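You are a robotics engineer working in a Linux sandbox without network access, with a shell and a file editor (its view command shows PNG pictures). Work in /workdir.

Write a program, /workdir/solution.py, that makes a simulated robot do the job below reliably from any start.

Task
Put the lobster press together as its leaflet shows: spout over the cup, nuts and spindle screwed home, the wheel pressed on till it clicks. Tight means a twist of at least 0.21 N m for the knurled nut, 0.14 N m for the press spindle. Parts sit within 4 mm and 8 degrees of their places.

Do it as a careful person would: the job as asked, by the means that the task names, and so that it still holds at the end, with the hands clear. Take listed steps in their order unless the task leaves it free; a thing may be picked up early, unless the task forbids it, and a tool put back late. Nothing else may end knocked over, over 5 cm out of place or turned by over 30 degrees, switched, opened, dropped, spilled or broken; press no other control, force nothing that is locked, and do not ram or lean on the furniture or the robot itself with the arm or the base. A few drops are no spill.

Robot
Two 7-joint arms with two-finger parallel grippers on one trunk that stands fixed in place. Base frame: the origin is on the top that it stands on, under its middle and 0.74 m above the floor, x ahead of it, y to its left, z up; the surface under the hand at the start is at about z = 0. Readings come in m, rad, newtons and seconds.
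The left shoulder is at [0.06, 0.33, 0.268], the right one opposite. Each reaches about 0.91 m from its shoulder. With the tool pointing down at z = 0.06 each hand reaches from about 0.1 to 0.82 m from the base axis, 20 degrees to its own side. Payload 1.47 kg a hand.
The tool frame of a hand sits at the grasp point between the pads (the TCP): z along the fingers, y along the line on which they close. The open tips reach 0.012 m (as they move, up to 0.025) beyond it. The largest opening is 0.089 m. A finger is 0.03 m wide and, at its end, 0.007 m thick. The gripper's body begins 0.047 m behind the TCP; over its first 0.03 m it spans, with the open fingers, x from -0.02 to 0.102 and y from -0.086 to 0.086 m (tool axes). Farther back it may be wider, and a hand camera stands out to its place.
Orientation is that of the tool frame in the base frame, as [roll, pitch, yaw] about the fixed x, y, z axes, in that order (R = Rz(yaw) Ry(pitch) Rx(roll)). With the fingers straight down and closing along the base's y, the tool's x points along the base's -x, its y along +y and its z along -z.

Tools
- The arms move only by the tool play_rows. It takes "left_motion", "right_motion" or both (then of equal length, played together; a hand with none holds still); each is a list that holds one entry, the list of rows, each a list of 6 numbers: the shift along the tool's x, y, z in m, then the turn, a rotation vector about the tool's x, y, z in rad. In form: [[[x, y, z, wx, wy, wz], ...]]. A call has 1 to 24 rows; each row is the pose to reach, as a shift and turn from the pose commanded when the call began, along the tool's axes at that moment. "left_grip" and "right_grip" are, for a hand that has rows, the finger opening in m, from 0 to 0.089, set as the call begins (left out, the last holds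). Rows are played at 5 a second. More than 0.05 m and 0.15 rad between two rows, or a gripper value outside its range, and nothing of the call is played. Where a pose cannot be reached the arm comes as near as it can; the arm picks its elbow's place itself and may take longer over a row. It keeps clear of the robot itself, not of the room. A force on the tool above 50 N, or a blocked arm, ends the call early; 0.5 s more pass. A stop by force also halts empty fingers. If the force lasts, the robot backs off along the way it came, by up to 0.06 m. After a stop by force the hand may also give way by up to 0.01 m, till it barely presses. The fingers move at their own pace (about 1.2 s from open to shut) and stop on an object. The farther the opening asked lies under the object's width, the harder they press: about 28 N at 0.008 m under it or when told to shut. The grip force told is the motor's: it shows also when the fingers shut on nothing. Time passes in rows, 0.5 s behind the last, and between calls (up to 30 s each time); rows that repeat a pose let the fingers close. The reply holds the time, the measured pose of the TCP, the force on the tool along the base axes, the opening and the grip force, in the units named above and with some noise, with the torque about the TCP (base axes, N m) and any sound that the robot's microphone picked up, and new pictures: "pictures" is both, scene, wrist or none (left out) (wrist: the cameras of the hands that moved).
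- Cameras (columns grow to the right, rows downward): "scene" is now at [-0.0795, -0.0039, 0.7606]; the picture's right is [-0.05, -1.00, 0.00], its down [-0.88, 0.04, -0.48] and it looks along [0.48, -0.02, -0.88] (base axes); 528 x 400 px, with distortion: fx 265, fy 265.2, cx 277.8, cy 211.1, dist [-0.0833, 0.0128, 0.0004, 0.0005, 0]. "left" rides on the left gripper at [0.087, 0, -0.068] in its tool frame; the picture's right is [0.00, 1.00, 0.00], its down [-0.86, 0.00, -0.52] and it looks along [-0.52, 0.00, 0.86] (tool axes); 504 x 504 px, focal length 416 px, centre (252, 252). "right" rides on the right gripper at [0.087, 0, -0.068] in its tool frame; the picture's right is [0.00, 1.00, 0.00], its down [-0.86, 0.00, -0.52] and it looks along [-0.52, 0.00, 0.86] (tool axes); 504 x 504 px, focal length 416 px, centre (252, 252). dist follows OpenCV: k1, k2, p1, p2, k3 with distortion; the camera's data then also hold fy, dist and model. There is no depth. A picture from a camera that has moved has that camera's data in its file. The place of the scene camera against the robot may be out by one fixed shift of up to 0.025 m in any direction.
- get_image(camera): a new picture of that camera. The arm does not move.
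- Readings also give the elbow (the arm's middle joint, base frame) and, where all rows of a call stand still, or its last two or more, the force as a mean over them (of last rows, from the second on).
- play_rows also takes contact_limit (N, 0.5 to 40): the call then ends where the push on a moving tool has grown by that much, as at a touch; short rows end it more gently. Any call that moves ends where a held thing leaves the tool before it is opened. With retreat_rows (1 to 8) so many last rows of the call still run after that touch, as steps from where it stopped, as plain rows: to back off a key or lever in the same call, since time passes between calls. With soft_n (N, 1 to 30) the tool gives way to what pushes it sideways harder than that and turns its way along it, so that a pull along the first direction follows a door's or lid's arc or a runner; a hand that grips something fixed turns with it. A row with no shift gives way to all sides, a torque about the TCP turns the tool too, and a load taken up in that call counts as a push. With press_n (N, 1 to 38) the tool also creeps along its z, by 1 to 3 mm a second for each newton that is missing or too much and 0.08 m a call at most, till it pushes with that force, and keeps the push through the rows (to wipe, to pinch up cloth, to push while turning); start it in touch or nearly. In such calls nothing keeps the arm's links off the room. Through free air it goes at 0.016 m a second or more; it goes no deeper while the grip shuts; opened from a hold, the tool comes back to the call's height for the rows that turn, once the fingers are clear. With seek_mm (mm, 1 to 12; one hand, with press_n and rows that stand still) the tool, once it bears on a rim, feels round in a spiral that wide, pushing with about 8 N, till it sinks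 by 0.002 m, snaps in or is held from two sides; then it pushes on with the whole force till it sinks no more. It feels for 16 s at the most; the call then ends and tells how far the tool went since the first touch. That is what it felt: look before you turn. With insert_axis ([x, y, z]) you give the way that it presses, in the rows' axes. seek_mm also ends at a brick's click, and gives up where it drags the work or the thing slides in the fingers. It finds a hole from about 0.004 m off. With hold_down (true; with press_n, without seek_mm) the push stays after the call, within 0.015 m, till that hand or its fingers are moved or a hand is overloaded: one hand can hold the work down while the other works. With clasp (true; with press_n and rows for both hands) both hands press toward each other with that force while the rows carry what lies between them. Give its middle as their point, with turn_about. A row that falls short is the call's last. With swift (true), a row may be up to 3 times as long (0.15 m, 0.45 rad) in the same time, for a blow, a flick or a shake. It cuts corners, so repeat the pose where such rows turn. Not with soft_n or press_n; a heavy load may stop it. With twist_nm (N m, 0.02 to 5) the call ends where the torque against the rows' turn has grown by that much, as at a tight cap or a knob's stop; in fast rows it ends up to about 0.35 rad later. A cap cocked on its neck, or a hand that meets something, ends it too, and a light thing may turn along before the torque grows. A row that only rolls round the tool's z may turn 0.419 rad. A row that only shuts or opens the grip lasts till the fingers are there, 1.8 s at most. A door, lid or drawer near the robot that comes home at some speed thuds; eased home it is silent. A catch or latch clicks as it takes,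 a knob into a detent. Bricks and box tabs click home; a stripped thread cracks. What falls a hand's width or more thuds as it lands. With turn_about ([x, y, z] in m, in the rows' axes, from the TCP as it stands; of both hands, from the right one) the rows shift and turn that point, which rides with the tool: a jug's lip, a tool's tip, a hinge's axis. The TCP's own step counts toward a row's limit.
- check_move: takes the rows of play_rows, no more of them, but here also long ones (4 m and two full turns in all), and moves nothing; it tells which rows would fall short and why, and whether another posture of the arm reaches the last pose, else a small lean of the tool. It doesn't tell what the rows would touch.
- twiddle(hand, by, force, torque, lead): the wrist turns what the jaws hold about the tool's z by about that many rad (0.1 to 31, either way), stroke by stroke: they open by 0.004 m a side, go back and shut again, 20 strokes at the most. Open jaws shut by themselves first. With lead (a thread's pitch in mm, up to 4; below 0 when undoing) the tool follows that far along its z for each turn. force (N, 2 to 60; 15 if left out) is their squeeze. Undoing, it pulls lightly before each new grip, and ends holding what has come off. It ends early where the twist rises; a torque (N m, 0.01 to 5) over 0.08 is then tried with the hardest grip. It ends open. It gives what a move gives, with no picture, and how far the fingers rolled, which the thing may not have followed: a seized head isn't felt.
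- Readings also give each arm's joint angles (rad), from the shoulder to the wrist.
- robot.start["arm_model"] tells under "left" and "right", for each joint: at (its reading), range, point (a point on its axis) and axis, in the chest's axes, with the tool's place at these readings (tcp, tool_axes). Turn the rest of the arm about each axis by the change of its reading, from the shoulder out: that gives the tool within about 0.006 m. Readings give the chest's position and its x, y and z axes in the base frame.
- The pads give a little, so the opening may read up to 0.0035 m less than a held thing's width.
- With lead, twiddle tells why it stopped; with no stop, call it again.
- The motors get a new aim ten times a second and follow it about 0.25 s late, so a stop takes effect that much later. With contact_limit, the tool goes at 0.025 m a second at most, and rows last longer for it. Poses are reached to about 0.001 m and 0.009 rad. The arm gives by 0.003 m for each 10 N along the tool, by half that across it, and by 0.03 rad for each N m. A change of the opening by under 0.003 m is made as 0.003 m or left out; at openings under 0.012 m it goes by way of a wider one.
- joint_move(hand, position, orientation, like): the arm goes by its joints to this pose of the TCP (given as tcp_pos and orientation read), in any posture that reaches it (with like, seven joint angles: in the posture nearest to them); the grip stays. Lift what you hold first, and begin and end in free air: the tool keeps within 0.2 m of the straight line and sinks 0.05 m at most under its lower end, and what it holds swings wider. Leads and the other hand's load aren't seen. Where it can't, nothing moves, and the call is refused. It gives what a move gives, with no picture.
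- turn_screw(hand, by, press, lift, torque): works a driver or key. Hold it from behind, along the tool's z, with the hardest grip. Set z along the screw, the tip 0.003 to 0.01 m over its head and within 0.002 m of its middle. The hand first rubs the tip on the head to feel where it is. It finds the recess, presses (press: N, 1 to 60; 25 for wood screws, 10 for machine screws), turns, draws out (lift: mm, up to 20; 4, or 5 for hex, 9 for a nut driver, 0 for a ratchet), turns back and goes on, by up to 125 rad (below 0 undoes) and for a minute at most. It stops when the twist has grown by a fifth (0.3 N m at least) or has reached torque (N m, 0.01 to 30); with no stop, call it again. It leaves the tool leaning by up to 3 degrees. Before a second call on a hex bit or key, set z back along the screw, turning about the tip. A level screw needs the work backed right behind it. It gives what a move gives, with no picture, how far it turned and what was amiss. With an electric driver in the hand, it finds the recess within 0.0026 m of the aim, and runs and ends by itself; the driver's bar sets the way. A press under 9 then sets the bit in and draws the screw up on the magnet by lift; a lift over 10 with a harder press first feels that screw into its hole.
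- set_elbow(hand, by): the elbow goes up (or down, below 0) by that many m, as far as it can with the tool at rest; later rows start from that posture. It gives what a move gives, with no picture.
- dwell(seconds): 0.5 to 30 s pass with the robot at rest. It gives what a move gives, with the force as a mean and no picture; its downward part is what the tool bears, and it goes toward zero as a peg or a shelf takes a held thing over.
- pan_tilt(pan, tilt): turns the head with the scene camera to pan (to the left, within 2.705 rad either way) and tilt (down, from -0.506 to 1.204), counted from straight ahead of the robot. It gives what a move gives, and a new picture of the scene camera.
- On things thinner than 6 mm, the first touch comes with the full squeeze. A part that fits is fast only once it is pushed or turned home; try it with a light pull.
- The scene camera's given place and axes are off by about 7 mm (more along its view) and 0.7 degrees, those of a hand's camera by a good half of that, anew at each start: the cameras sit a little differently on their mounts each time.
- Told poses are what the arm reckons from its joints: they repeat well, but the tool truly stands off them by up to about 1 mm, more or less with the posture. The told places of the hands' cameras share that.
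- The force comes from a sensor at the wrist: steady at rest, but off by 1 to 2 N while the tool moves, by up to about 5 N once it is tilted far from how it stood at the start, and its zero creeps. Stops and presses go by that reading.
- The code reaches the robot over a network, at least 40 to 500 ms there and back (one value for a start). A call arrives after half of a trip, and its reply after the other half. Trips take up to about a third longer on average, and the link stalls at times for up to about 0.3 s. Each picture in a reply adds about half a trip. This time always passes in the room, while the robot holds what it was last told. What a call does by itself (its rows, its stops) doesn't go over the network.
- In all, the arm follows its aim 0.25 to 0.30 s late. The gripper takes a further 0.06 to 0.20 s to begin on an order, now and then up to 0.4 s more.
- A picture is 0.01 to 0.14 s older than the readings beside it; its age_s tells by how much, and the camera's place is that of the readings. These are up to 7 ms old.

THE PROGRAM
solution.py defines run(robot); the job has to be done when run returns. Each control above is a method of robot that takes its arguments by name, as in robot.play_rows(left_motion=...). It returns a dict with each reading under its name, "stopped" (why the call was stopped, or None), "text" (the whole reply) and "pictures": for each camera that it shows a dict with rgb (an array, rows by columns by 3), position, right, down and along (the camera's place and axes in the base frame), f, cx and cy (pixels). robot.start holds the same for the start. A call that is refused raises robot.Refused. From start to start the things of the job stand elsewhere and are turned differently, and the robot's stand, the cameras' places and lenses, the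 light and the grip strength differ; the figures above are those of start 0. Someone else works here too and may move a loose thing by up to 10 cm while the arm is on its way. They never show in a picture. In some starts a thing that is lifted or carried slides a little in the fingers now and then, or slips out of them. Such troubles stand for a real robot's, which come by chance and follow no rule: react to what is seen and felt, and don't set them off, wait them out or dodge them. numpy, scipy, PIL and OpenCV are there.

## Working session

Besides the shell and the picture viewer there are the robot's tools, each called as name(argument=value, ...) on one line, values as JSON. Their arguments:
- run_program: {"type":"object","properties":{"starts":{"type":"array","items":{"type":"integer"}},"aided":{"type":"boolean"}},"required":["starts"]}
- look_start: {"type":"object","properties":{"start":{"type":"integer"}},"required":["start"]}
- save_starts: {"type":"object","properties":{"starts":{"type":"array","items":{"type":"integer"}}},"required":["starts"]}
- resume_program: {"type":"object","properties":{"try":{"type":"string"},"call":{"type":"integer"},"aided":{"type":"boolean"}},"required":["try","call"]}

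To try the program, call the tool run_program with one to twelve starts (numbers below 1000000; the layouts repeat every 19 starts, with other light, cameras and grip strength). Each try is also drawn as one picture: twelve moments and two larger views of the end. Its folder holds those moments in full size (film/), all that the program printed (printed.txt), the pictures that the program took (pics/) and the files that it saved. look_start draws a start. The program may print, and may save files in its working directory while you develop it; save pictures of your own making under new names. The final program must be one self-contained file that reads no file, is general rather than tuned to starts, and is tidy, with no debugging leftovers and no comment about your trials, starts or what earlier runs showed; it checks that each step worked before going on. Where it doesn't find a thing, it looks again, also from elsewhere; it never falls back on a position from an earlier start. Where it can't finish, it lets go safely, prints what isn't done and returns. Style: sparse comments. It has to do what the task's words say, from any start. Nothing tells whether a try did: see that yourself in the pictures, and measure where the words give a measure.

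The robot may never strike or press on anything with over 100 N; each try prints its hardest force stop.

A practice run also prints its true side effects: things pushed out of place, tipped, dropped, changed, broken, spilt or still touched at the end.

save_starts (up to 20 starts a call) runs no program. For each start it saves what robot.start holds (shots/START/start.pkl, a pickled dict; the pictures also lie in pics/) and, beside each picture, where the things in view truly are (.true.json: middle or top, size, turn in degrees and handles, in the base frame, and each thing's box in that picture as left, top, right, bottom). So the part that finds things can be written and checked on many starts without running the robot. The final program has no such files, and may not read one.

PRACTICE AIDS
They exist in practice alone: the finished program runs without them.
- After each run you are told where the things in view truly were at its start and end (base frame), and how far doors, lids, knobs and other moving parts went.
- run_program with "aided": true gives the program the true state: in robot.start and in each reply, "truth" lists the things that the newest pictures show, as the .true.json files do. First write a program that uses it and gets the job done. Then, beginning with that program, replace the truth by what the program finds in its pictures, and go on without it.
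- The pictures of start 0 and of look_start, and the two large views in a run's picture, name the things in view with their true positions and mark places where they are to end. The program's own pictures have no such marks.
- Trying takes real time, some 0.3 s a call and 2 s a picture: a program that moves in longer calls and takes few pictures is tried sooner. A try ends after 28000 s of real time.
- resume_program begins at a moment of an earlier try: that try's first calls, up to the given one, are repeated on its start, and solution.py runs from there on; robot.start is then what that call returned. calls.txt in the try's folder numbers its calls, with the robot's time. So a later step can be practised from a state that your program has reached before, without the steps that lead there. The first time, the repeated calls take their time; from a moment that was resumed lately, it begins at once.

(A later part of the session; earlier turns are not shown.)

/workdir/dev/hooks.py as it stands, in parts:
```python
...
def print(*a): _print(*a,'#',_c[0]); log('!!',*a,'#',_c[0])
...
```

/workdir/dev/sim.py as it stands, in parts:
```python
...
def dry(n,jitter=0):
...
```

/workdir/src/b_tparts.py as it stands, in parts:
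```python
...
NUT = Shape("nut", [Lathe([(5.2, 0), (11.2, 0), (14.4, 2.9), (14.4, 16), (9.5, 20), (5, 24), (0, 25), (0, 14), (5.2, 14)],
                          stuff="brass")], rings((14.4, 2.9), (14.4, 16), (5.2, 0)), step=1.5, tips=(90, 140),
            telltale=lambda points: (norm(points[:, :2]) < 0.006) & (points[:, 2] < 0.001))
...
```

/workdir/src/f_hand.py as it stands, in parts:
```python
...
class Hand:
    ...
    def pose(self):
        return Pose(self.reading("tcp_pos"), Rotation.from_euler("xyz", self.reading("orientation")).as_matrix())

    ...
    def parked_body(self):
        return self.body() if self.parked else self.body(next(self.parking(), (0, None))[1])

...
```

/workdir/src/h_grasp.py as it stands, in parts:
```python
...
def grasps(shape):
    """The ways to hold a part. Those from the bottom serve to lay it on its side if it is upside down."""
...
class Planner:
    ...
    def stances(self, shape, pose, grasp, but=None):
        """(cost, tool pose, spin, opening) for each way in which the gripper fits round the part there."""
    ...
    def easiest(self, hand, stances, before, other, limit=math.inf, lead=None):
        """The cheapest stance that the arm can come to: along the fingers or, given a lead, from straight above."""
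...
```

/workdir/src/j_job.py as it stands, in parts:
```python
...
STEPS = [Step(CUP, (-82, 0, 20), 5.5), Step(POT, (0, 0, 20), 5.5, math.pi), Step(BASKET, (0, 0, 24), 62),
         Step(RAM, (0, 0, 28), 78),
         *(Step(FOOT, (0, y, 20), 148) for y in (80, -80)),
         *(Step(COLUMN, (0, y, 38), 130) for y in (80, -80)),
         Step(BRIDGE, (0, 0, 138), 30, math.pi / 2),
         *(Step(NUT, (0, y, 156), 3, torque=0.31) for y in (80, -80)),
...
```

```bash
cd /workdir && cat > tmp/t23.py <<'E'
import sys; args=sys.argv[1:]; sys.argv=sys.argv[:1]
exec(open('dev/sim.py').read())
np.set_printoptions(precision=3,suppress=True,linewidth=150)
job=dry(*map(int,args[0].split('.'))); w=job.world; P=job.planner
print('base',w.base.pose.p,w.base.pose.yaw,'feet',[h.arm.foot for h in job.hands],[h.pose.p for h in job.hands])
for t in w.loose: print(t.shape.name,t.middle)
nut=next(t for t in w.loose if t.shape is NUT); goal=w.base.pose@STEPS[10].rest; g=grasps(NUT)[0]
for h in job.hands:
    o=h.other.parked_body()
    print(h.name,P.easiest(h,P.stances(NUT,nut.pose,g,nut),h.pose,o),P.easiest(h,P.stances(NUT,goal,g,nut),h.pose,o,lead=0.003))
E
timeout 500 python tmp/t23.py 8
```

```text
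8 0 [early foot l3.1] cup l2.8 l0.6; pot l0.8 <rrt 0.2s 4>; bask l0.7; ram l1.9 l0.6; foot l3.2 l0.6 <rrt 0.1s 3>; foot l3.3 l0.6 <rrt 0.1s 4>; colu l0.4 <rrt 0.1s 3>; colu r0.3; brid r3.9 l0.8 <rrt 0.3s 3>; nut r0.5; nut l0.8 <rrt 1.3s None> FAIL nut there is no clear way for the arm 33 131 15.8 cpu 24
base [ 0.335  0.105 -0.   ] 0.0007023854342153045 feet [array([0.06, 0.33, 0.  ]), array([ 0.06, -0.33,  0.  ])] [array([0.432, 0.525, 0.41 ]), array([ 0.479, -0.3  ,  0.41 ])]
spindle [0.187 0.075 0.041]
wheel [ 0.393 -0.233  0.02 ]
nut [ 0.278 -0.328  0.012]
left (np.float64(0.0013560907378737585), (np.float64(1.5707963267948966), 0.043000000000000003)) (np.float64(0.03832116327074565), (np.float64(1.5707963267948966), 0.043000000000000003))
right (inf, None) (np.float64(0.038321163270745695), (np.float64(1.5707963267948966), 0.043000000000000003))
```

```bash
cd /workdir && cat dev/all.py dev/offline.py dev/aid.py dev/pnp.py dev/viz.py; ls shots | head -30; cat runs/023_start5/log.txt | head -120
```

```text
exec(open('/workdir/dev/viz.py').read())
for _f in sorted(glob.glob('/workdir/src/*.py')): exec(compile(open(_f).read(),_f,'exec'),globals())
TN={'juice pot':'pot','strainer basket':'basket','press ram':'ram','sauce cup':'cup','column foot':'foot','fluted column':'column','press bridge':'bridge','knurled nut':'nut','press spindle':'spindle','hand wheel':'wheel','lobster press leaflet':'leaflet','parts board':'board'}
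def truth_of(i):
    seen={}
    for c in ['scene','left','right']:
        for t in json.load(open(f'/workdir/shots/{i}/pics/000_{c}.true.json'))['things']: seen[(t['name'],tuple(t['centre']))]=t
    return list(seen.values())
import base64
exec(open('/workdir/dev/hooks.py').read().replace("open('log.txt','a',buffering=1)","sys.stdout").replace("def print(*a)","def _noprint(*a)"))
class Fake:
    class Refused(Exception): pass
    def __init__(s,start,state=None):
        s.start=pk(f'/workdir/shots/{start}/start.pkl'); s.pics=s.start['pictures']
        if state: s.start.update(state)
    def get_image(s,camera): return {'pictures':s.pics}
def offline(snapf,start,viewf=None):
    r=Fake(start%19,viewf and pk(viewf)['state']); return restore(r,base64.b64encode(open(snapf,'rb').read()))

TN={'juice pot':POT,'strainer basket':BASKET,'press ram':RAM,'sauce cup':CUP,'column foot':FOOT,'fluted column':COLUMN,'press bridge':BRIDGE,'knurled nut':NUT,'press spindle':SPINDLE,'hand wheel':WHEEL,'parts board':BOARD}
def from_truth(t):
    sh=TN[t['name']]; yaw=math.radians(t['yaw'])+(-math.pi/2 if sh is POT else math.pi/2 if sh is BOARD else 0)
    p=vec(*t['centre'][:2],t['foot_top_z'][0])
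    if sh is POT: p-=0.015*heading(yaw)
    return Thing(sh,Pose(p,yaw_rot(yaw)))
def setup_old(robot):
    link=Link(robot); world=World(); hands=[Hand(n,link,world) for n in HANDS]
    hands[0].other,hands[1].other=hands[1],hands[0]
    return link,world,hands,Eyes(link,world,hands),Planner(world,hands)
def getview(f,mount=None):
    c=pk(f)
    if mount is None and norm(c['mount'][0])>0.05: mount=Pose(*c['mount'])
    v=view_of(f,c['hand'],mount); v.hand=c['hand']; v.f_=f; v.state=c['state']; v.held=c.get('held'); return v
_a=math.asin(0.5168); NOM=Pose(vec(0.087,0,-0.068),np.array([[0,1,0],[-math.cos(_a),0,-math.sin(_a)],[-math.sin(_a),0,math.cos(_a)]]).T)
SH={s.name:s for s in KIT}
import pickle,time,sys,json,glob,os
def load(files):
    for f in files: exec(open('/workdir/src/'+f).read(),globals())
def pk(f): return pickle.load(open(f,'rb'))
def view_of(f,hand,mount=None):
    c=pk(f); s=c['state']
    tool=Pose(s[hand+'_tcp_pos'],Rotation.from_euler('xyz',s[hand+'_orientation']).as_matrix())
    mount=mount or tool.inv()@told_pose(c); v=View(c,tool@mount); v.mount_on(tool,mount,s[hand+'_finger_gap']); v.told=told_pose(c); v.cover=[]; v.truth=c.get('truth'); return v
def overlay(v,things,sc=2,crop=None,size=400,mask=False,gamma=0.8):
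    if crop is not None:
        uv=v.project(crop.pose(crop.shape.skin)); c=(uv.min(0)+uv.max(0))/2; half=min(np.ptp(uv,axis=0).max()*0.6+6,252)
        sc=size/2/half; M=np.array([[-sc,0,size/2+sc*c[0]],[0,-sc,size/2+sc*c[1]]]); dim=(size,size)
    else:
        h,w=v.rgb.shape[:2]; dim=(int(w*sc),int(h*sc))
        M=np.array([[-sc,0,dim[0]-sc/2],[0,-sc,dim[1]-sc/2]]) if v.tool is not None else np.array([[sc,0,0],[0,sc,0.]])
    src=(255*(v.rgb[:,:,::-1]/255.)**gamma).astype(np.uint8)
    if mask: src[v.free==0]=src[v.free==0]//2+np.array([80,0,0],np.uint8)
    im=cv2.warpAffine(src,M,dim,flags=cv2.INTER_CUBIC)
    for t in things:
        tr=Trace(v,t.shape,t.pose,3)
        if not len(tr.uv): continue
        s=tr.support(t.pose); U=tr.uv@M[:,:2].T+M[:,2]
        for p,q in zip(U,s): cv2.circle(im,(int(p[0]*16),int(p[1]*16)),14,(0,255,0) if q>0.4 else (0,0,255),-1,cv2.LINE_AA,4)
        cv2.putText(im,f'{t.shape.name} {t.score:.2f}',(3,14) if crop is not None else tuple(U.min(0).astype(int)),0,0.45,(255,255,0),1)
    return im
def montage(ims,ncol,name='tmp/a.png'):
    ims=list(ims); H=max(i.shape[0] for i in ims); W=max(i.shape[1] for i in ims)
    ims=[cv2.copyMakeBorder(i,0,H-i.shape[0],0,W-i.shape[1],0) for i in ims]
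    while len(ims)%ncol: ims.append(ims[0]*0)
    cv2.imwrite('/workdir/'+name,np.vstack([np.hstack(ims[i:i+ncol]) for i in range(0,len(ims),ncol)]))
0
1
10
11
12
13
14
15
16
17
18
2
3
4
5
6
7
8
9
  search views 7 10 cpu 45.231 t 83.3 [('pot', [430.7, -9.5, 32.6], 0.0, 0.636), ('ram', [230.9, -110.8, 49.8], 0.001, 0.691), ('column', [460.7, -393.9, 56.9], 0.001, 0.615), ('foot', [453.9, -342.5, 13.2], 0.266, 0.723), ('nut', [213.3, -321.6, 12.3], 0.0, 0.784), ('spindle', [223.9, -201.3, 29.2], 0.0, 0.848), ('cup', [174.8, -18.6, 15.2], 0.0, 0.655), ('bridge', [165.9, -518.1, 9.1], 0.001, 0.774), ('nut', [299.2, -503.1, 20.2], 0.0, 0.727), ('foot', [259.5, -656.5, 8.2], 0.0, 0.792), ('basket', [347.7, 153.4, 41.4], 0.001, 0.798), ('wheel', [489.9, -577.1, 18.8], 0.229, 0.699), ('column', [457.3, -453.1, 57.7], 0.0, 0.645)] missing []
== cup left cost 0.592 lean 0.0 True # 23
   confirm [-0.3209, -0.025, -0.694] 0.747 0.0 1.0 11
   confirm [0.0997, -0.0674, -0.7169] 0.649 0.002 1.0 12
    gripped # 32 t 104.9 [0.2, -0.4, 0.3] [2.0, -0.0, -3.0] F [-0.2, 0.4, 0.2] gap 41.2 []
   inhand [0.2, -0.1, 1.4] [2.5, -2.9, -0.0] 0.65 29.108 13
   inhand [-0.0, -0.1, 1.5] [14.3, -7.2, 0.0] 0.721 39.603 13
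   TRUE-before [0.0392, -0.2987, 0.436] TRUE-est [0.1, -0.2, -1.1] tilt true 1 est 0.8
    entered # 40 t 116.9 [0.0, -0.5, -0.3] [3.0, -0.0, -0.0] F [0.1, -0.4, 0.6] gap 41.6 ['stopped in row 7']
   inspect [0.4549, 0.3341, 0.093] 0.002 0.812 1.0 14
== pot left cost 0.299 lean 0.0 True # 43
   confirm [0.2213, 0.2363, -0.247] 0.72 0.001 0.979 15
   confirm [0.0902, 0.018, 0.104] 0.725 0.001 0.849 16
    gripped # 52 t 138.0 [0.2, -0.1, 0.5] [-2.0, -2.0, 1.0] F [0.8, 0.1, 0.3] gap 5.7 []
   inhand [0.414, -0.6968, 0.3523] [6.5, 2.8, -0.1] 0.766 36.634 17
   inhand [0.4903, -0.7933, 0.3003] [9.6, 2.3, -0.3] 0.807 41.582 17
   TRUE-before [-0.575, 0.9802, -0.4087] TRUE-est [-1.0, 1.7, -0.8] tilt true 1 est 0.6
    entered # 62 t 153.7 [0.5, -0.4, 0.2] [1.0, 0.0, 1.0] F [-0.5, 0.5, -1.7] gap 5.7 ['stopped in row 7']
   inspect [1.0, -0.5, 0.2] 0.003 0.702 0.905 18
== basket left cost 0.407 lean 0.0 True # 65
   confirm [0.0514, -0.8168, -0.9412] 0.819 0.0 1.0 19
   confirm [-0.0818, -0.0583, 0.0245] 0.813 0.001 1.0 20
    gripped # 74 t 174.4 [0.0, -0.0, 0.3] [-1.0, -1.0, -7.0] F [-0.2, -0.1, 0.1] gap 80.8 []
  swing 77 None [-0.0374, -0.0001, 0.054, 0.0024, -0.0245, -0.0028, 0.0145]
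   inhand [-0.1576, 0.0712, -0.1124] [-0.0774, 0.2885, -0.0023] 0.733 60.702 21
   inhand [-0.1564, 0.0735, -0.1119] [-0.0902, 0.3574, -0.0401] 0.734 60.743 21
   TRUE-before [-0.7474, 0.1039, -0.7264] TRUE-est [-0.5898, 0.0327, -0.614] tilt true 0 est 0.1
    entered # 84 t 189.4 [-0.3, 0.5, 52.5] [-4.0, -5.0, 0.0] F [-0.6, -0.2, -1.6] gap 80.8 []
    slid # 86 t 194.0 [-0.9, -0.1, -0.0] [-4.0, -5.0, 0.0] F [-0.5, 0.0, -1.2] gap 80.8 ['stopped in row 5']
   inspect [-0.5735, 0.4738, -0.4511] 0.006 0.724 0.874 22
== ram left cost 0.274 lean 0.0 True # 89
  swing 90 None [-0.1243, -0.0029, 0.1259, 0.0069, -0.0061, -0.0086, 0.0068]
   confirm [0.0839, -0.1748, -0.6167] 0.69 0.001 1.0 23
   confirm [0.0127, -0.112, 0.3937] 0.722 0.002 1.0 24
    gripped # 97 t 210.6 [0.0, -0.1, 0.3] [-2.0, 3.0, -1.0] F [-0.2, -0.2, 0.1] gap 27.9 []
   inhand [0.5071, -0.1759, -0.0698] [0.5, -2.6, 0.0] 0.754 63.465 25
   inhand [0.6537, -0.2015, -0.2914] [0.0, -5.4, 0.1] 0.765 65.461 25
   TRUE-before [-0.421, -0.8428, 0.1519] TRUE-est [-0.9282, -0.6669, 0.2217] tilt true 0 est 0.4
    entered # 106 t 223.4 [-0.0, -0.5, 68.1] [-2.0, -1.0, -0.0] F [-0.3, -0.3, -1.8] gap 27.9 []
    slid # 108 t 228.4 [0.3, -0.7, 1.7] [-2.0, -1.0, -0.0] F [-0.5, -0.3, -1.7] gap 27.9 ['stopped in row 5']
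   inspect [0.3543, 0.2802, 0.6592] 0.002 0.656 0.674 26
== foot right cost 3.329 lean 0.6 True # 111
   confirm [0.3533, 0.2524, 0.7553] 0.806 0.0 1.0 27
   confirm [-0.0461, 0.0443, 0.0525] 0.803 0.0 1.0 28
    gripped # 120 t 252.2 [-0.4, -0.2, 0.5] [-4.0, -1.0, -4.0] F [0.0, 0.1, 1.2] gap 31.5 []
  swing 123 the arm took another posture [-0.2311, -0.0046, 0.2373, -0.0027, -0.0123, 0.0055, 0.0098]
  swing 124 None [0.1902, 0.0018, -0.1924, 0.002, 0.0054, -0.0031, -0.0019]
   inhand [-0.2416, -0.0136, 0.3043] [-0.5132, -0.8956, 0.3632] 0.769 46.191 29
   inhand [-0.5421, -0.0211, 0.6006] [-2.7, -5.6, 2.0] 0.776 47.949 29
   TRUE-before [-0.5386, -0.2039, 0.144] TRUE-est [-0.297, -0.1903, -0.1603] tilt true 0 est 0.2
    entered # 130 t 269.1 [1.0, -0.2, 138.2] [-5.0, 2.0, -1.0] F [0.0, -0.4, -0.5] gap 31.5 []
    slid # 133 t 277.9 [0.7, -0.1, -0.4] [-7.0, 3.0, -2.0] F [-1.5, -0.6, 0.8] gap 31.5 ['stopped in row 5']
   inspect [0.369, 0.2018, 0.0782] 0.003 0.778 0.939 30
== foot right cost 0.346 lean 0.0 False # 136
  swing 138 None [0.0646, -0.001, -0.0628, -0.0014, -0.0088, 0.0013, 0.0057]
   confirm [1.1, 0.8, 1.7] 0.68 0.287 1.0 31
   confirm [-0.3, -1.1, -1.9] 0.682 0.289 1.0 32
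    gripped # 145 t 304.3 [0.7, 0.1, -0.4] [1.0, 3.0, 3.0] F [0.2, -0.7, 0.0] gap 31.3 []
   inhand [0.1561, 0.0514, 0.0536] [-0.0779, 0.8666, 0.0042] 0.858 65.738 33
   inhand [0.2183, 0.0586, 0.0105] [-0.6, 4.8, 0.0] 0.861 66.23 33
   TRUE-before [-1.0, 0.1, -0.2] TRUE-est [-1.2, 0.1, -0.3] tilt true 0 est 0.2
!! The foot: the foot had to be set down elsewhere first. # 156
== foot right cost 3.347 lean 0.6 True # 156
   confirm [-0.3638, -0.4451, 0.0115] 0.809 0.0 1.0 34
   confirm [-0.0803, -0.48, -0.545] 0.792 0.001 1.0 35
    gripped # 165 t 341.3 [-0.6, 0.1, -0.5] [-5.0, 4.0, 4.0] F [0.6, -0.3, 0.6] gap 31.3 []
   inhand [0.1084, 0.0158, -0.278] [0.1713, -0.216, -0.1249] 0.712 37.741 36
   inhand [0.2045, 0.0052, -0.3841] [1.2, -1.0, -0.9] 0.714 37.881 36
   TRUE-before [-0.1034, 0.2198, -0.5112] TRUE-est [-0.2119, 0.204, -0.2332] tilt true 0 est 0.2
    entered # 174 t 357.4 [-0.3, -0.4, 138.7] [3.0, -2.0, 1.0] F [0.5, 0.2, -1.3] gap 31.3 []
    slid # 177 t 366.0 [-0.1, -0.9, -0.3] [3.0, -1.0, 2.0] F [-0.5, -0.7, 0.5] gap 31.3 ['stopped in row 5']
   inspect [0.0, -1.2, -0.2] 0.004 0.761 0.944 37
== column right cost 0.203 lean 0.0 True # 180
   confirm [0.3, 0.4, 1.0] 0.721 0.0 1.0 38
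   confirm [-0.0814, -0.0124, -0.0081] 0.777 0.001 1.0 39
    gripped # 189 t 383.9 [0.2, -0.7, -0.0] [4.0, 4.0, -7.0] F [0.4, -0.1, -0.3] gap 21.2 []
   inhand [0.5459, -0.2884, -0.1771] [0.5629, 0.8543, 0.0147] 0.864 57.435 40
   inhand [0.5101, -0.3038, -0.08] [0.5, 2.7, 0.1] 0.867 57.784 40
   TRUE-before [-0.1107, -0.4663, -0.1183] TRUE-est [-0.6566, -0.178, 0.0588] tilt true 0 est 0.2
    entered # 198 t 396.4 [0.0, -0.3, 119.9] [4.0, -6.0, -0.0] F [0.5, 0.2, -2.0] gap 21.2 []
    slid # 200 t 403.6 [-0.4, -0.6, 0.2] [4.0, -6.0, -0.0] F [0.4, -0.1, -2.1] gap 21.2 ['stopped in row 5']
   inspect [0.2293, -0.5539, -0.4501] 0.001 0.821 0.919 41
== column right cost 0.167 lean 0.0 True # 203
   confirm [0.6995, -0.2658, 0.4208] 0.756 0.0 1.0 42
   confirm [-0.0662, -0.0701, -0.2502] 0.786 0.0 1.0 43
    gripped # 210 t 420.2 [-0.3, -0.0, -0.2] [3.0, -0.0, 4.0] F [0.2, -0.1, -0.1] gap 21.2 []
   inhand [0.2008, -0.1197, -0.399] [3.3, -0.1, -0.0] 0.793 47.705 44
   inhand [0.5151, -0.1237, -0.8009] [5.5, -3.2, 0.1] 0.808 49.745 44
   TRUE-before [-0.3234, -0.4307, -0.1376] TRUE-est [-0.5242, -0.311, 0.2614] tilt true 0 est 0.2
    entered # 219 t 434.3 [-0.1, -0.0, 119.8] [1.0, 4.0, 0.0] F [0.6, -0.2, -1.6] gap 21.2 []
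    slid # 221 t 441.4 [0.3, -0.6, 0.4] [1.0, 4.0, 0.0] F [0.3, 0.1, -1.8] gap 21.2 ['stopped in row 5']
   inspect [0.2468, -0.6418, 0.2878] 0.002 0.751 0.919 45
== bridge right cost 1.375 lean 0.0 True # 224
   confirm [-0.4302, -0.7462, -0.6879] 0.794 0.0 0.907 46
   confirm [-0.0881, -0.0433, 0.0095] 0.774 0.0 0.91 47
    gripped # 233 t 458.7 [0.2, -0.6, -0.5] [-0.0, -1.0, 0.0] F [-0.6, -0.5, 0.5] gap 30.0 []
   inhand [0.3298, -0.1411, -0.596] [-0.0, 2.2, 0.2] 0.778 42.947 48
   inhand [0.3991, -0.1549, -0.4958] [-0.0, 8.3, 0.6] 0.811 48.229 48
   TRUE-before [-0.3936, 0.5119, -0.4137] TRUE-est [-0.7234, 0.653, 0.1823] tilt true 0 est 0.0
    entered # 242 t 471.2 [0.5, 0.1, 19.7] [-0.0, 1.0, 1.0] F [0.1, -0.4, -2.8] gap 30.0 []
    slid # 243 t 472.5 [0.8, 0.1, 18.2] [-0.0, 1.0, 1.0] F [-0.1, 0.0, -2.6] gap 30.0 ['stopped in row 3']
    slid # 246 t 475.9 [0.9, 0.0, 18.4] [-1.0, 1.0, 1.0] F [-0.1, -0.4, -2.6] gap 30.0 ['stopped in row 3']
    slid # 249 t 479.4 [0.8, 0.1, 18.3] [-0.0, 1.0, 1.0] F [0.2, -0.2, -2.6] gap 30.0 ['stopped in row 3']
    slid # 252 t 482.8 [1.0, -0.1, 18.3] [-0.0, 1.0, 1.0] F [-0.1, -0.8, -2.3] gap 30.0 ['stopped in row 3']
   inhand [0.0134, -0.0161, -0.1091] [-0.1, 2.4, 0.2] 0.751 39.4 49
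   inhand [0.0738, -0.0226, 0.0327] [-0.9, 9.6, 0.6] 0.792 45.334 49
   TRUE-before [-0.6225, 0.0335, -0.2178] TRUE-est [-0.6358, 0.0496, -0.1087] tilt true 0 est 0.1
    entered # 261 t 493.6 [0.4, 0.1, 20.2] [-1.0, 0.0, 4.0] F [0.0, -0.2, -2.9] gap 30.0 []
    slid # 262 t 494.9 [0.7, 0.0, 18.3] [-1.0, 0.0, 4.0] F [-0.4, -0.6, -2.6] gap 30.0 ['stopped in row 3']
    slid # 265 t 498.4 [0.7, -0.1, 18.2] [-1.0, 0.0, 4.0] F [-0.2, -0.1, -2.6] gap 30.0 ['stopped in row 3']
    slid # 268 t 501.8 [0.7, 0.0, 18.0] [-1.0, 0.0, 4.0] F [-0.6, -0.4, -2.7] gap 30.0 ['stopped in row 3']
    slid # 271 t 505.3 [-0.1, 0.2, 18.1] [-1.0, 1.0, 6.0] F [0.4, -0.6, -2.7] gap 30.0 ['stopped in row 3']
   inhand [0.0509, 0.0043, -0.148] [0.0, 2.3, 0.7] 0.775 41.79 50
   inhand [0.114, -0.0046, -0.0211] [0.2, 8.9, 1.2] 0.803 46.035 50
   TRUE-before [-0.6193, 0.3863, -0.2081] TRUE-est [-0.6702, 0.382, -0.0601] tilt true 0 est 0.2
    entered # 280 t 516.1 [0.4, -0.2, 20.1] [2.0, -1.0, -3.0] F [0.0, 0.2, -2.5] gap 30.0 []
    slid # 281 t 517.5 [0.9, -0.2, 18.3] [1.0, -1.0, -3.0] F [0.2, -0.2, -2.3] gap 30.0 ['stopped in row 3']
    slid # 284 t 520.9 [0.9, -0.1, 18.4] [2.0, -1.0, -3.0] F [0.2, -1.2, -2.8] gap 30.0 ['stopped in row 3']
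    slid # 287 t 524.4 [0.9, -0.2, 18.1] [2.0, -1.0, -3.0] F [0.2, 0.1, -2.7] gap 30.0 ['stopped in row 3']
    slid # 290 t 527.8 [0.9, -0.1, 18.3] [2.0, -1.0, -3.0] F [-0.1, -0.2, -2.4] gap 30.0 ['stopped in row 3']
```

```bash
cd /workdir && sed -n 120,175p runs/023_start5/log.txt | cut -c1-200; grep -h -A14 "== bridge" runs/02[0-3]*/log.txt | grep -E "entered|slid|sought|==" | cut -c1-170
```

```text
    slid # 290 t 527.8 [0.9, -0.1, 18.3] [2.0, -1.0, -3.0] F [-0.1, -0.2, -2.4] gap 30.0 ['stopped in row 3']
!! The bridge: doesn't go into its place. # 293
  swing 295 None [0.1018, -0.0026, -0.1018, 0.0003, 0.0063, -0.0015, -0.0028]
   inhand [-0.1349, 0.0874, 0.3424] [-0.1, -1.8, -0.8] 0.628 23.723 51
   inhand [-0.5786, 0.147, 0.7146] [-1.1, 0.4, -1.7] 0.658 27.503 51
   TRUE-before [0.3191, -0.3139, -0.1631] TRUE-est [0.4539, -0.4013, -0.5056] tilt true 0 est 0.2
== bridge right cost 0.126 lean 0.0 True # 304
   confirm [0.5671, 0.2004, -0.183] 0.817 0.0 0.9 52
   confirm [0.1381, -0.0481, 0.0109] 0.775 0.0 0.906 53
    gripped # 313 t 563.8 [-0.0, -0.2, 0.4] [-2.0, -0.0, 1.0] F [-0.2, -0.4, -0.2] gap 30.0 []
   inhand [0.3794, 0.0953, -0.8964] [0.0, 1.5, 0.8] 0.727 38.288 54
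   inhand [0.395, 0.0928, -0.8568] [-0.5, 5.9, 1.0] 0.735 39.823 54
   TRUE-before [-0.6947, -0.6736, -0.8212] TRUE-est [-1.1, -0.8, 0.1] tilt true 0 est 0.1
    entered # 322 t 578.5 [0.5, 0.3, 19.5] [1.0, -2.0, -2.0] F [0.4, 0.0, -2.8] gap 30.0 []
    slid # 324 t 581.5 [0.4, 0.6, 0.6] [-8.0, -0.0, -2.0] F [0.5, -0.3, -2.2] gap 30.0 ['stopped in row 5']
   inspect [0.9, 0.5, 1.1] 0.002 0.768 0.858 55
== nut right cost 0.861 lean 0.0 True # 327
   confirm [0.2433, 0.2956, 0.1902] 0.767 0.0 1.0 56
   confirm [-0.1592, 0.0442, 0.1435] 0.72 0.001 1.0 57
    gripped # 334 t 599.7 [0.2, 0.2, -0.1] [-1.0, 0.0, 2.0] F [0.3, 0.0, -0.6] gap 28.8 []
   inhand [-0.1209, -0.0617, 0.2624] [-0.0308, -0.6293, 0.0004] 0.546 6.876 58
   inhand [-0.9, -0.1, 1.1] [0.8, -27.1, 0.0] 0.616 11.39 58
   TRUE-before [-0.2095, 0.281, -0.389] TRUE-est [0.7, 0.4, -1.5] tilt true 0 est 1.5
    entered # 345 t 617.4 [-0.2, -0.3, -1.1] [1.0, 1.0, 0.0] F [-0.7, -0.8, -0.4] gap 27.9 ['stopped in row 6']
   inspect [-0.0134, 0.2978, 0.038] 0.002 0.732 1.0 59
    twiddle # 353 t 680.2 [-0.2, -0.4, 5.6] [-7.0, 6.0, -2430.0] F [0.4, -0.2, -0.1] gap 42.4 ['fingers rolled: 14.992', 'strokes: 6']
    twiddle # 357 t 746.0 [-0.5, -0.3, 1.7] [4.0, -10.0, -1728.0] F [0.7, -0.1, -0.5] gap 42.4 ['fingers rolled: 14.992', 'strokes: 6']
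    twiddle # 361 t 787.6 [-0.3, 0.1, -1.5] [4.0, -5.0, -2566.0] F [0.6, -0.4, -0.7] gap 42.8 ['fingers rolled: 7.47', 'strokes: 5', 'stopped: the twist at the wrist rose to the torque asked for']
    twiddle # 363 t 801.2 [0.1, -0.4, 0.3] [-8.0, 2.0, -2575.0] F [0.5, 0.2, -0.4] gap 42.8 ['fingers rolled: 0.0', 'strokes: 2', 'stopped: the twist at the wrist rose to the torque asked for']
   inspect [0.0478, -0.7522, -0.1645] 0.001 0.806 1.0 60
== nut left cost 2.242 lean 0.35 True # 365
   confirm [-0.0462, -0.7023, -0.0992] 0.752 0.0 1.0 61
   confirm [-0.2571, -0.104, -0.7303] 0.718 0.001 1.0 62
    gripped # 377 t 826.0 [-0.5, -0.3, -0.4] [6.0, -1.0, 2.0] F [-0.4, 0.2, -0.4] gap 28.8 []
   inhand [-0.4797, 0.0106, -0.5911] [-0.0468, 0.5946, 0.0028] 0.553 7.208 63
   inhand [-0.5753, 0.0098, -0.2562] [0.5, 15.4, -0.3] 0.573 8.266 63
   TRUE-before [-1.2, 0.3, -0.3] TRUE-est [-0.6728, 0.2405, 0.3071] tilt true 0 est 0.3
    entered # 387 t 839.9 [0.6, 0.3, 0.1] [-5.0, -1.0, 5.0] F [0.0, -0.2, 0.2] gap 28.8 ['stopped in row 6']
   inspect [0.4706, 0.3195, 0.4421] 0.003 0.703 1.0 64
    twiddle # 398 t 918.3 [0.4, -0.4, 5.3] [-9.0, 16.0, 704.0] F [0.0, -0.2, -0.5] gap 42.4 ['fingers rolled: 14.992', 'strokes: 7']
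    twiddle # 402 t 975.6 [-0.2, -0.4, 1.0] [2.0, 16.0, -1734.0] F [0.8, 0.3, -0.4] gap 42.4 ['fingers rolled: 14.992', 'strokes: 6']
    twiddle # 404 t 1023.4 [0.3, -0.8, -1.5] [-8.0, 3.0, 678.0] F [0.3, 0.2, -0.5] gap 42.4 ['fingers rolled: 7.802', 'strokes: 5', 'stopped: the twist at the wrist rose to the torque asked for']
    twiddle # 407 t 1038.0 [-0.0, -0.3, 0.2] [5.0, 4.0, 673.0] F [0.7, 0.0, -0.8] gap 42.4 ['fingers rolled: 0.017', 'strokes: 2', 'stopped: the twist at the wrist rose to the torque asked for']
   inspect [0.1244, -0.9487, 0.1062] 0.003 0.783 1.0 65
== spindle right cost 1.39 lean 0.0 True # 409
  swing 410 None [-0.101, 0.1105, 0.0167, 0.0167, 0.046, -0.1139, -0.0789]
   confirm [0.5, -1.2, -0.4] 0.816 0.0 1.0 66
   confirm [0.1372, -0.1499, 0.6795] 0.789 0.0 1.0 67
    gripped # 417 t 1056.6 [0.1, 0.7, -0.0] [1.0, 2.0, 4.0] F [0.6, -0.2, -0.1] gap 27.5 []
  swing 420 None [-0.0572, 0.0066, 0.0496, 0.0035, 0.0255, -0.0074, -0.0247]
   inhand [-0.6256, -0.0866, 0.8009] [-1.9, 0.6, -0.0] 0.766 34.476 68
   inhand [-1.2, -0.1, 1.6] [-6.0, 10.6, -0.1] 0.802 39.653 68
   TRUE-before [-0.9471, -0.1234, -0.1427] TRUE-est [-0.3215, -0.0368, -0.9436] tilt true 0 est 0.0
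    entered # 425 t 1068.5 [0.1, 0.1, 8.7] [-1.0, -0.0, -0.0] F [0.0, -0.2, -1.5] gap 27.5 []
    slid # 427 t 1071.3 [0.5, -0.1, 0.8] [-1.0, -2.0, -0.0] F [0.0, -0.4, -0.5] gap 27.5 ['stopped in row 5']
   inspect [0.5635, 0.2221, -0.3538] 0.002 0.716 0.986 69
== bridge left cost 1.473 lean 0.0 True # 211
== bridge left cost 1.481 lean 0.35 True # 212
    entered # 229 t 549.2 [-0.1, 0.0, 20.3] [3.0, 6.0, 1.0] F [-0.1, -0.5, -2.2] gap 30.0 []
    slid # 231 t 553.0 [0.1, 0.0, -0.9] [-4.0, 5.0, -0.0] F [-0.1, -0.4, -1.7] gap 30.0 ['stopped in row 5']
== nut right cost 0.348 lean 0.0 True # 234
== nut right cost 0.038 lean 0.0 True # 244
== bridge left cost 2.171 lean 0.6 True # 205
== bridge left cost 2.238 lean 0.35 True # 208
== bridge right cost 2.707 lean 0.6 True # 210
    entered # 226 t 535.3 [0.1, -0.2, 20.0] [-2.0, -1.0, 1.0] F [0.1, -0.2, -2.8] gap 30.0 []
    slid # 228 t 538.7 [0.3, 0.5, -0.2] [-2.0, -1.0, 1.0] F [0.0, -0.2, -2.8] gap 30.0 ['stopped in row 5']
== nut left cost 0.927 lean 0.0 True # 231
== bridge right cost 1.008 lean 0.0 True # 200
    entered # 217 t 517.6 [0.1, -0.4, 19.7] [1.0, 5.0, -1.0] F [0.3, -0.3, -2.7] gap 30.0 []
    slid # 219 t 520.8 [0.6, -0.3, 0.4] [1.0, 1.0, -3.0] F [0.4, -0.4, -2.8] gap 30.0 ['stopped in row 5']
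== nut left cost 0.216 lean 0.0 True # 222
== bridge left cost 1.922 lean 0.0 True # 200
== bridge left cost 0.662 lean 0.0 True # 204
== bridge left cost 1.105 lean 0.0 True # 209
== bridge left cost 0.645 lean 0.0 True # 211
== bridge left cost 1.07 lean 0.0 True # 216
== bridge left cost 0.643 lean 0.0 True # 218
    entered # 233 t 548.8 [0.2, 0.5, 20.3] [-1.0, -2.0, -5.0] F [0.5, -0.7, -3.0] gap 29.9 []
    slid # 234 t 550.6 [0.4, -0.4, 10.3] [-1.0, -2.0, -5.0] F [0.7, -3.1, -3.7] gap 29.9 ['stopped in row 4']
    slid # 237 t 554.2 [0.7, -0.1, 8.3] [-6.0, -3.0, -4.0] F [-1.5, -1.4, 2.8] gap 29.9 []
    slid # 240 t 557.8 [0.8, 0.0, 8.0] [-8.0, -2.0, -3.0] F [-3.1, 1.6, 6.6] gap 29.9 []
    slid # 243 t 562.0 [0.4, 0.3, -0.1] [-8.0, -2.0, -2.0] F [0.5, -0.5, -2.4] gap 29.9 ['stopped in row 5']
== nut left cost 0.533 lean 0.0 True # 246
== bridge right cost 2.467 lean 0.6 True # 208
    entered # 223 t 567.1 [-0.3, -0.3, 19.4] [4.0, 1.0, 3.0] F [1.2, 1.2, -2.3] gap 30.1 []
    slid # 224 t 568.4 [0.1, -0.2, 17.6] [4.0, 1.0, 3.0] F [1.2, 1.2, -2.4] gap 30.1 ['stopped in row 3']
    slid # 227 t 572.2 [0.3, -0.4, 17.7] [4.0, 1.0, 3.0] F [1.1, 1.0, -2.3] gap 30.1 ['stopped in row 3']
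    slid # 230 t 576.1 [0.5, -0.1, 17.8] [4.0, 0.0, 5.0] F [1.0, 1.3, -1.9] gap 30.1 ['stopped in row 3']
    slid # 233 t 579.8 [0.3, 0.0, 18.1] [4.0, 1.0, 4.0] F [0.9, 0.8, -1.9] gap 30.1 ['stopped in row 3']
== bridge right cost 2.534 lean 0.6 True # 229
    entered # 245 t 606.3 [0.4, 0.0, 19.9] [3.0, -1.0, -4.0] F [0.6, 0.9, -2.5] gap 30.0 []
    slid # 246 t 608.0 [0.5, -0.4, 8.6] [6.0, -1.0, -5.0] F [1.1, 1.9, -2.7] gap 30.0 ['stopped in row 3']
    slid # 249 t 612.0 [0.5, -0.3, 8.7] [4.0, -0.0, -4.0] F [0.6, 1.4, -3.2] gap 30.0 ['stopped in row 2']
    slid # 252 t 616.3 [0.5, -0.3, 8.7] [2.0, -0.0, -4.0] F [0.5, 0.8, -3.4] gap 30.0 ['stopped in row 2']
    slid # 255 t 620.0 [0.5, -0.3, 8.7] [2.0, -0.0, -6.0] F [-1.0, -3.5, 4.4] gap 30.0 []
== bridge left cost 1.068 lean 0.0 True # 212
    entered # 227 t 461.0 [0.3, 0.2, 19.5] [-1.0, 0.0, 0.0] F [0.1, 0.3, -1.9] gap 30.0 []
    slid # 229 t 464.2 [0.6, -0.1, -0.1] [-3.0, 0.0, 0.0] F [0.0, 0.1, -1.9] gap 30.0 ['stopped in row 5']
== nut right cost 1.011 lean 0.0 True # 232
== bridge left cost 1.79 lean 0.0 True # 222
== bridge left cost 2.301 lean 0.35 True # 224
== bridge right cost 2.42 lean 0.6 True # 269
    entered # 286 t 598.4 [0.6, -0.4, 29.1] [-2.0, -0.0, 3.0] F [1.2, 1.3, -2.3] gap 30.1 ['stopped in row 6']
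    sought # 287 t 604.2 [-0.0, -1.8, -0.1] [-4.0, 5.0, 1.0] F [2.0, 3.0, -2.6] gap 30.1 ['the right tool went since the first touch: [0.0, -0.0018, -0.018]', 'stopped in
    slid # 288 t 605.7 [-0.0, -1.8, 0.0] [-4.0, 5.0, 1.0] F [1.3, 2.4, -2.0] gap 30.1 ['stopped in row 2']
== nut left cost 0.509 lean 0.0 True # 291
== bridge right cost 1.375 lean 0.0 True # 224
    entered # 242 t 471.2 [0.5, 0.1, 19.7] [-0.0, 1.0, 1.0] F [0.1, -0.4, -2.8] gap 30.0 []
    slid # 243 t 472.5 [0.8, 0.1, 18.2] [-0.0, 1.0, 1.0] F [-0.1, 0.0, -2.6] gap 30.0 ['stopped in row 3']
    slid # 246 t 475.9 [0.9, 0.0, 18.4] [-1.0, 1.0, 1.0] F [-0.1, -0.4, -2.6] gap 30.0 ['stopped in row 3']
    slid # 249 t 479.4 [0.8, 0.1, 18.3] [-0.0, 1.0, 1.0] F [0.2, -0.2, -2.6] gap 30.0 ['stopped in row 3']
    slid # 252 t 482.8 [1.0, -0.1, 18.3] [-0.0, 1.0, 1.0] F [-0.1, -0.8, -2.3] gap 30.0 ['stopped in row 3']
== bridge right cost 0.126 lean 0.0 True # 304
    entered # 322 t 578.5 [0.5, 0.3, 19.5] [1.0, -2.0, -2.0] F [0.4, 0.0, -2.8] gap 30.0 []
    slid # 324 t 581.5 [0.4, 0.6, 0.6] [-8.0, -0.0, -2.0] F [0.5, -0.3, -2.2] gap 30.0 ['stopped in row 5']
== nut right cost 0.861 lean 0.0 True # 327
```

```bash
cd /workdir && grep -H -B4 -A3 "left the tool" runs/*/log.txt | cut -c1-230 | grep -v confirm | head -60; grep -h "!!" runs/02[0-3]*/log.txt | sed 's/#.*//' | sort | uniq -c | sort -rn
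```

```text
runs/021_start16/log.txt-== foot right cost 3.889 lean 0.35 False # 131
runs/021_start16/log.txt-    gripped # 139 t 380.7 [0.3, -0.3, -0.2] [-4.0, 1.0, -2.0] F [0.4, -0.3, -0.2] gap 30.8 []
runs/021_start16/log.txt:  call 141 play_rows t 386.7 stopped in row 17 (right hand): the held thing left the tool; the commanded pose is now the measured one thud
runs/021_start16/log.txt-!! The foot: slipped out of the fingers. # 141
runs/021_start16/log.txt-  search views 33 34 cpu 12.254 t 407.8 [('foot', [392.9, 152.3, 16.0], 1.571, 0.73)] missing []
runs/021_start16/log.txt-== foot right cost 3.963 lean 0.6 True # 146
--
runs/021_start16/log.txt-== spindle right cost 0.305 lean 0.0 True # 329
runs/021_start16/log.txt-    gripped # 337 t 1086.7 [-0.1, 0.3, -0.2] [0.0, 4.0, -0.0] F [0.5, 0.0, 0.2] gap 27.6 []
runs/021_start16/log.txt:  call 338 play_rows t 1088.3 stopped in row 6 (right hand): the held thing left the tool; the commanded pose is now the measured one None
runs/021_start16/log.txt-!! The spindle: slipped out of the fingers. # 338
runs/021_start16/log.txt-  search views 65 66 cpu 1.983 t 1095.7 [('spindle', [496.6, -278.3, 28.6], 0.0, 0.829)] missing []
runs/021_start16/log.txt-== spindle right cost 0.148 lean 0.0 True # 342
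--
runs/021_start8/log.txt-== cup left cost 1.798 lean 0.6 False # 72
runs/021_start8/log.txt-    gripped # 83 t 271.1 [-0.5, 0.0, 0.5] [7.0, 1.0, 1.0] F [0.1, -0.2, 0.1] gap 27.6 []
runs/021_start8/log.txt:  call 85 play_rows t 275.2 stopped in row 6 (left hand): the held thing left the tool; the commanded pose is now the measured one thud
runs/021_start8/log.txt-!! The cup: slipped out of the fingers. # 85
runs/021_start8/log.txt-  call 89 joint_move t 285.9 None None
runs/021_start8/log.txt-  call 91 right hand out of reach, approached as far as the arm can: row 1 (row 1: the arm would meet the other arm; short by 0.007 m and 0.0 rad)
--
runs/023_start5/log.txt-== wheel right cost 0.292 lean 0.0 True # 446
runs/023_start5/log.txt-    gripped # 454 t 1279.5 [0.2, 0.4, 0.6] [-8.0, 1.0, -4.0] F [0.1, 0.3, -0.5] gap 23.5 []
runs/023_start5/log.txt:  call 455 play_rows t 1281.5 stopped in row 6 (right hand): the held thing left the tool; the commanded pose is now the measured one None
runs/023_start5/log.txt-!! The wheel: slipped out of the fingers. # 455
runs/023_start5/log.txt-  swing 457 None [0.0508, 0.0013, -0.063, -0.0009, 0.0169, 0.0009, -0.0102]
runs/023_start5/log.txt-  swing 460 None [0.0686, 0.0012, -0.072, -0.0004, 0.0069, 0.0006, 0.0004]
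     15 !! The bridge: no clear way for the arm. 
     12 !! The column: no clear way for the arm. 
     11 !! The cup: no clear way for the arm. 
     10 !! The nut: can't be put down. 
     10 !! The column: lies otherwise than it seemed. 
      9 !! The foot: it is out of reach. 
      7 !! The wheel: play_rows was refused (row 1 steps farther than a row can; nothing moved). 
      7 !! The press is put together. 
      5 !! The bridge: lies otherwise than it seemed. 
      4 !! The nut: can't be grasped where it seems to be. 
      4 !! The cup: can't be grasped where it seems to be. 
      4 !! Not done: cup, pot, basket, ram, foot, foot, column, column, bridge, nut, nut, spindle, wheel. 
      3 !! The wheel: the arm fell short. 
      3 !! The foot: the foot had to be set down elsewhere first. 
      2 !! The wheel: no clear way for the arm. 
      2 !! The ram: is no longer where it was. 
      2 !! The foot: can't be grasped where it seems to be. 
      1 !! The wheel: slipped out of the fingers. 
      1 !! The spindle: slipped out of the fingers. 
      1 !! The ram: the arm took another posture. 
      1 !! The ram: no clear way for the arm. 
      1 !! The pot: the basket had to be set down elsewhere first. 
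      1 !! The pot: is no longer where it was. 
      1 !! The pot: can't be grasped where it seems to be. 
      1 !! The nut: is no longer where it was. 
      1 !! The nut: has slid too far in the fingers. 
      1 !! The foot: the wheel had to be set down elsewhere first. 
      1 !! The foot: slipped out of the fingers. 
      1 !! The foot: no clear way for the arm. 
      1 !! The foot: is no longer where it was. 
      1 !! The cup: the pot had to be set down elsewhere first. 
      1 !! The cup: the arm took another posture. 
      1 !! The cup: the arm fell short. 
      1 !! The cup: slipped out of the fingers. 
      1 !! The cup: is no longer where it was. 
      1 !! The column: has slid too far in the fingers. 
      1 !! The bridge: doesn't go into its place. 
      1 !! The basket: is no longer where it was. 
      1 !! Not done: wheel. 
      1 !! Not done: nut, nut, spindle, wheel. 
      1 !! Not done: foot, column, column, bridge, nut, nut, spindle, wheel. 
      1 !! Not done: column, column, bridge, nut, nut, spindle, wheel. 
      1 !! Not done: bridge, nut, nut, spindle, wheel. 
      1 !! Giving up: the wheel could not be put in place. 
      1 !! Giving up: the press doesn't look as expected. 
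      1 !! Giving up: the nut could not be put in place. 
      1 !! Giving up: the foot could not be put in place. 
      1 !! Giving up: the cup could not be put in place. 
      1 !! Giving up: the column could not be put in place. 
      1 !! Giving up: the bridge could not be put in place. 
      1 !! Giving up: no clear way for the arm. 
      1 !! Giving up: it is out of reach. 
```

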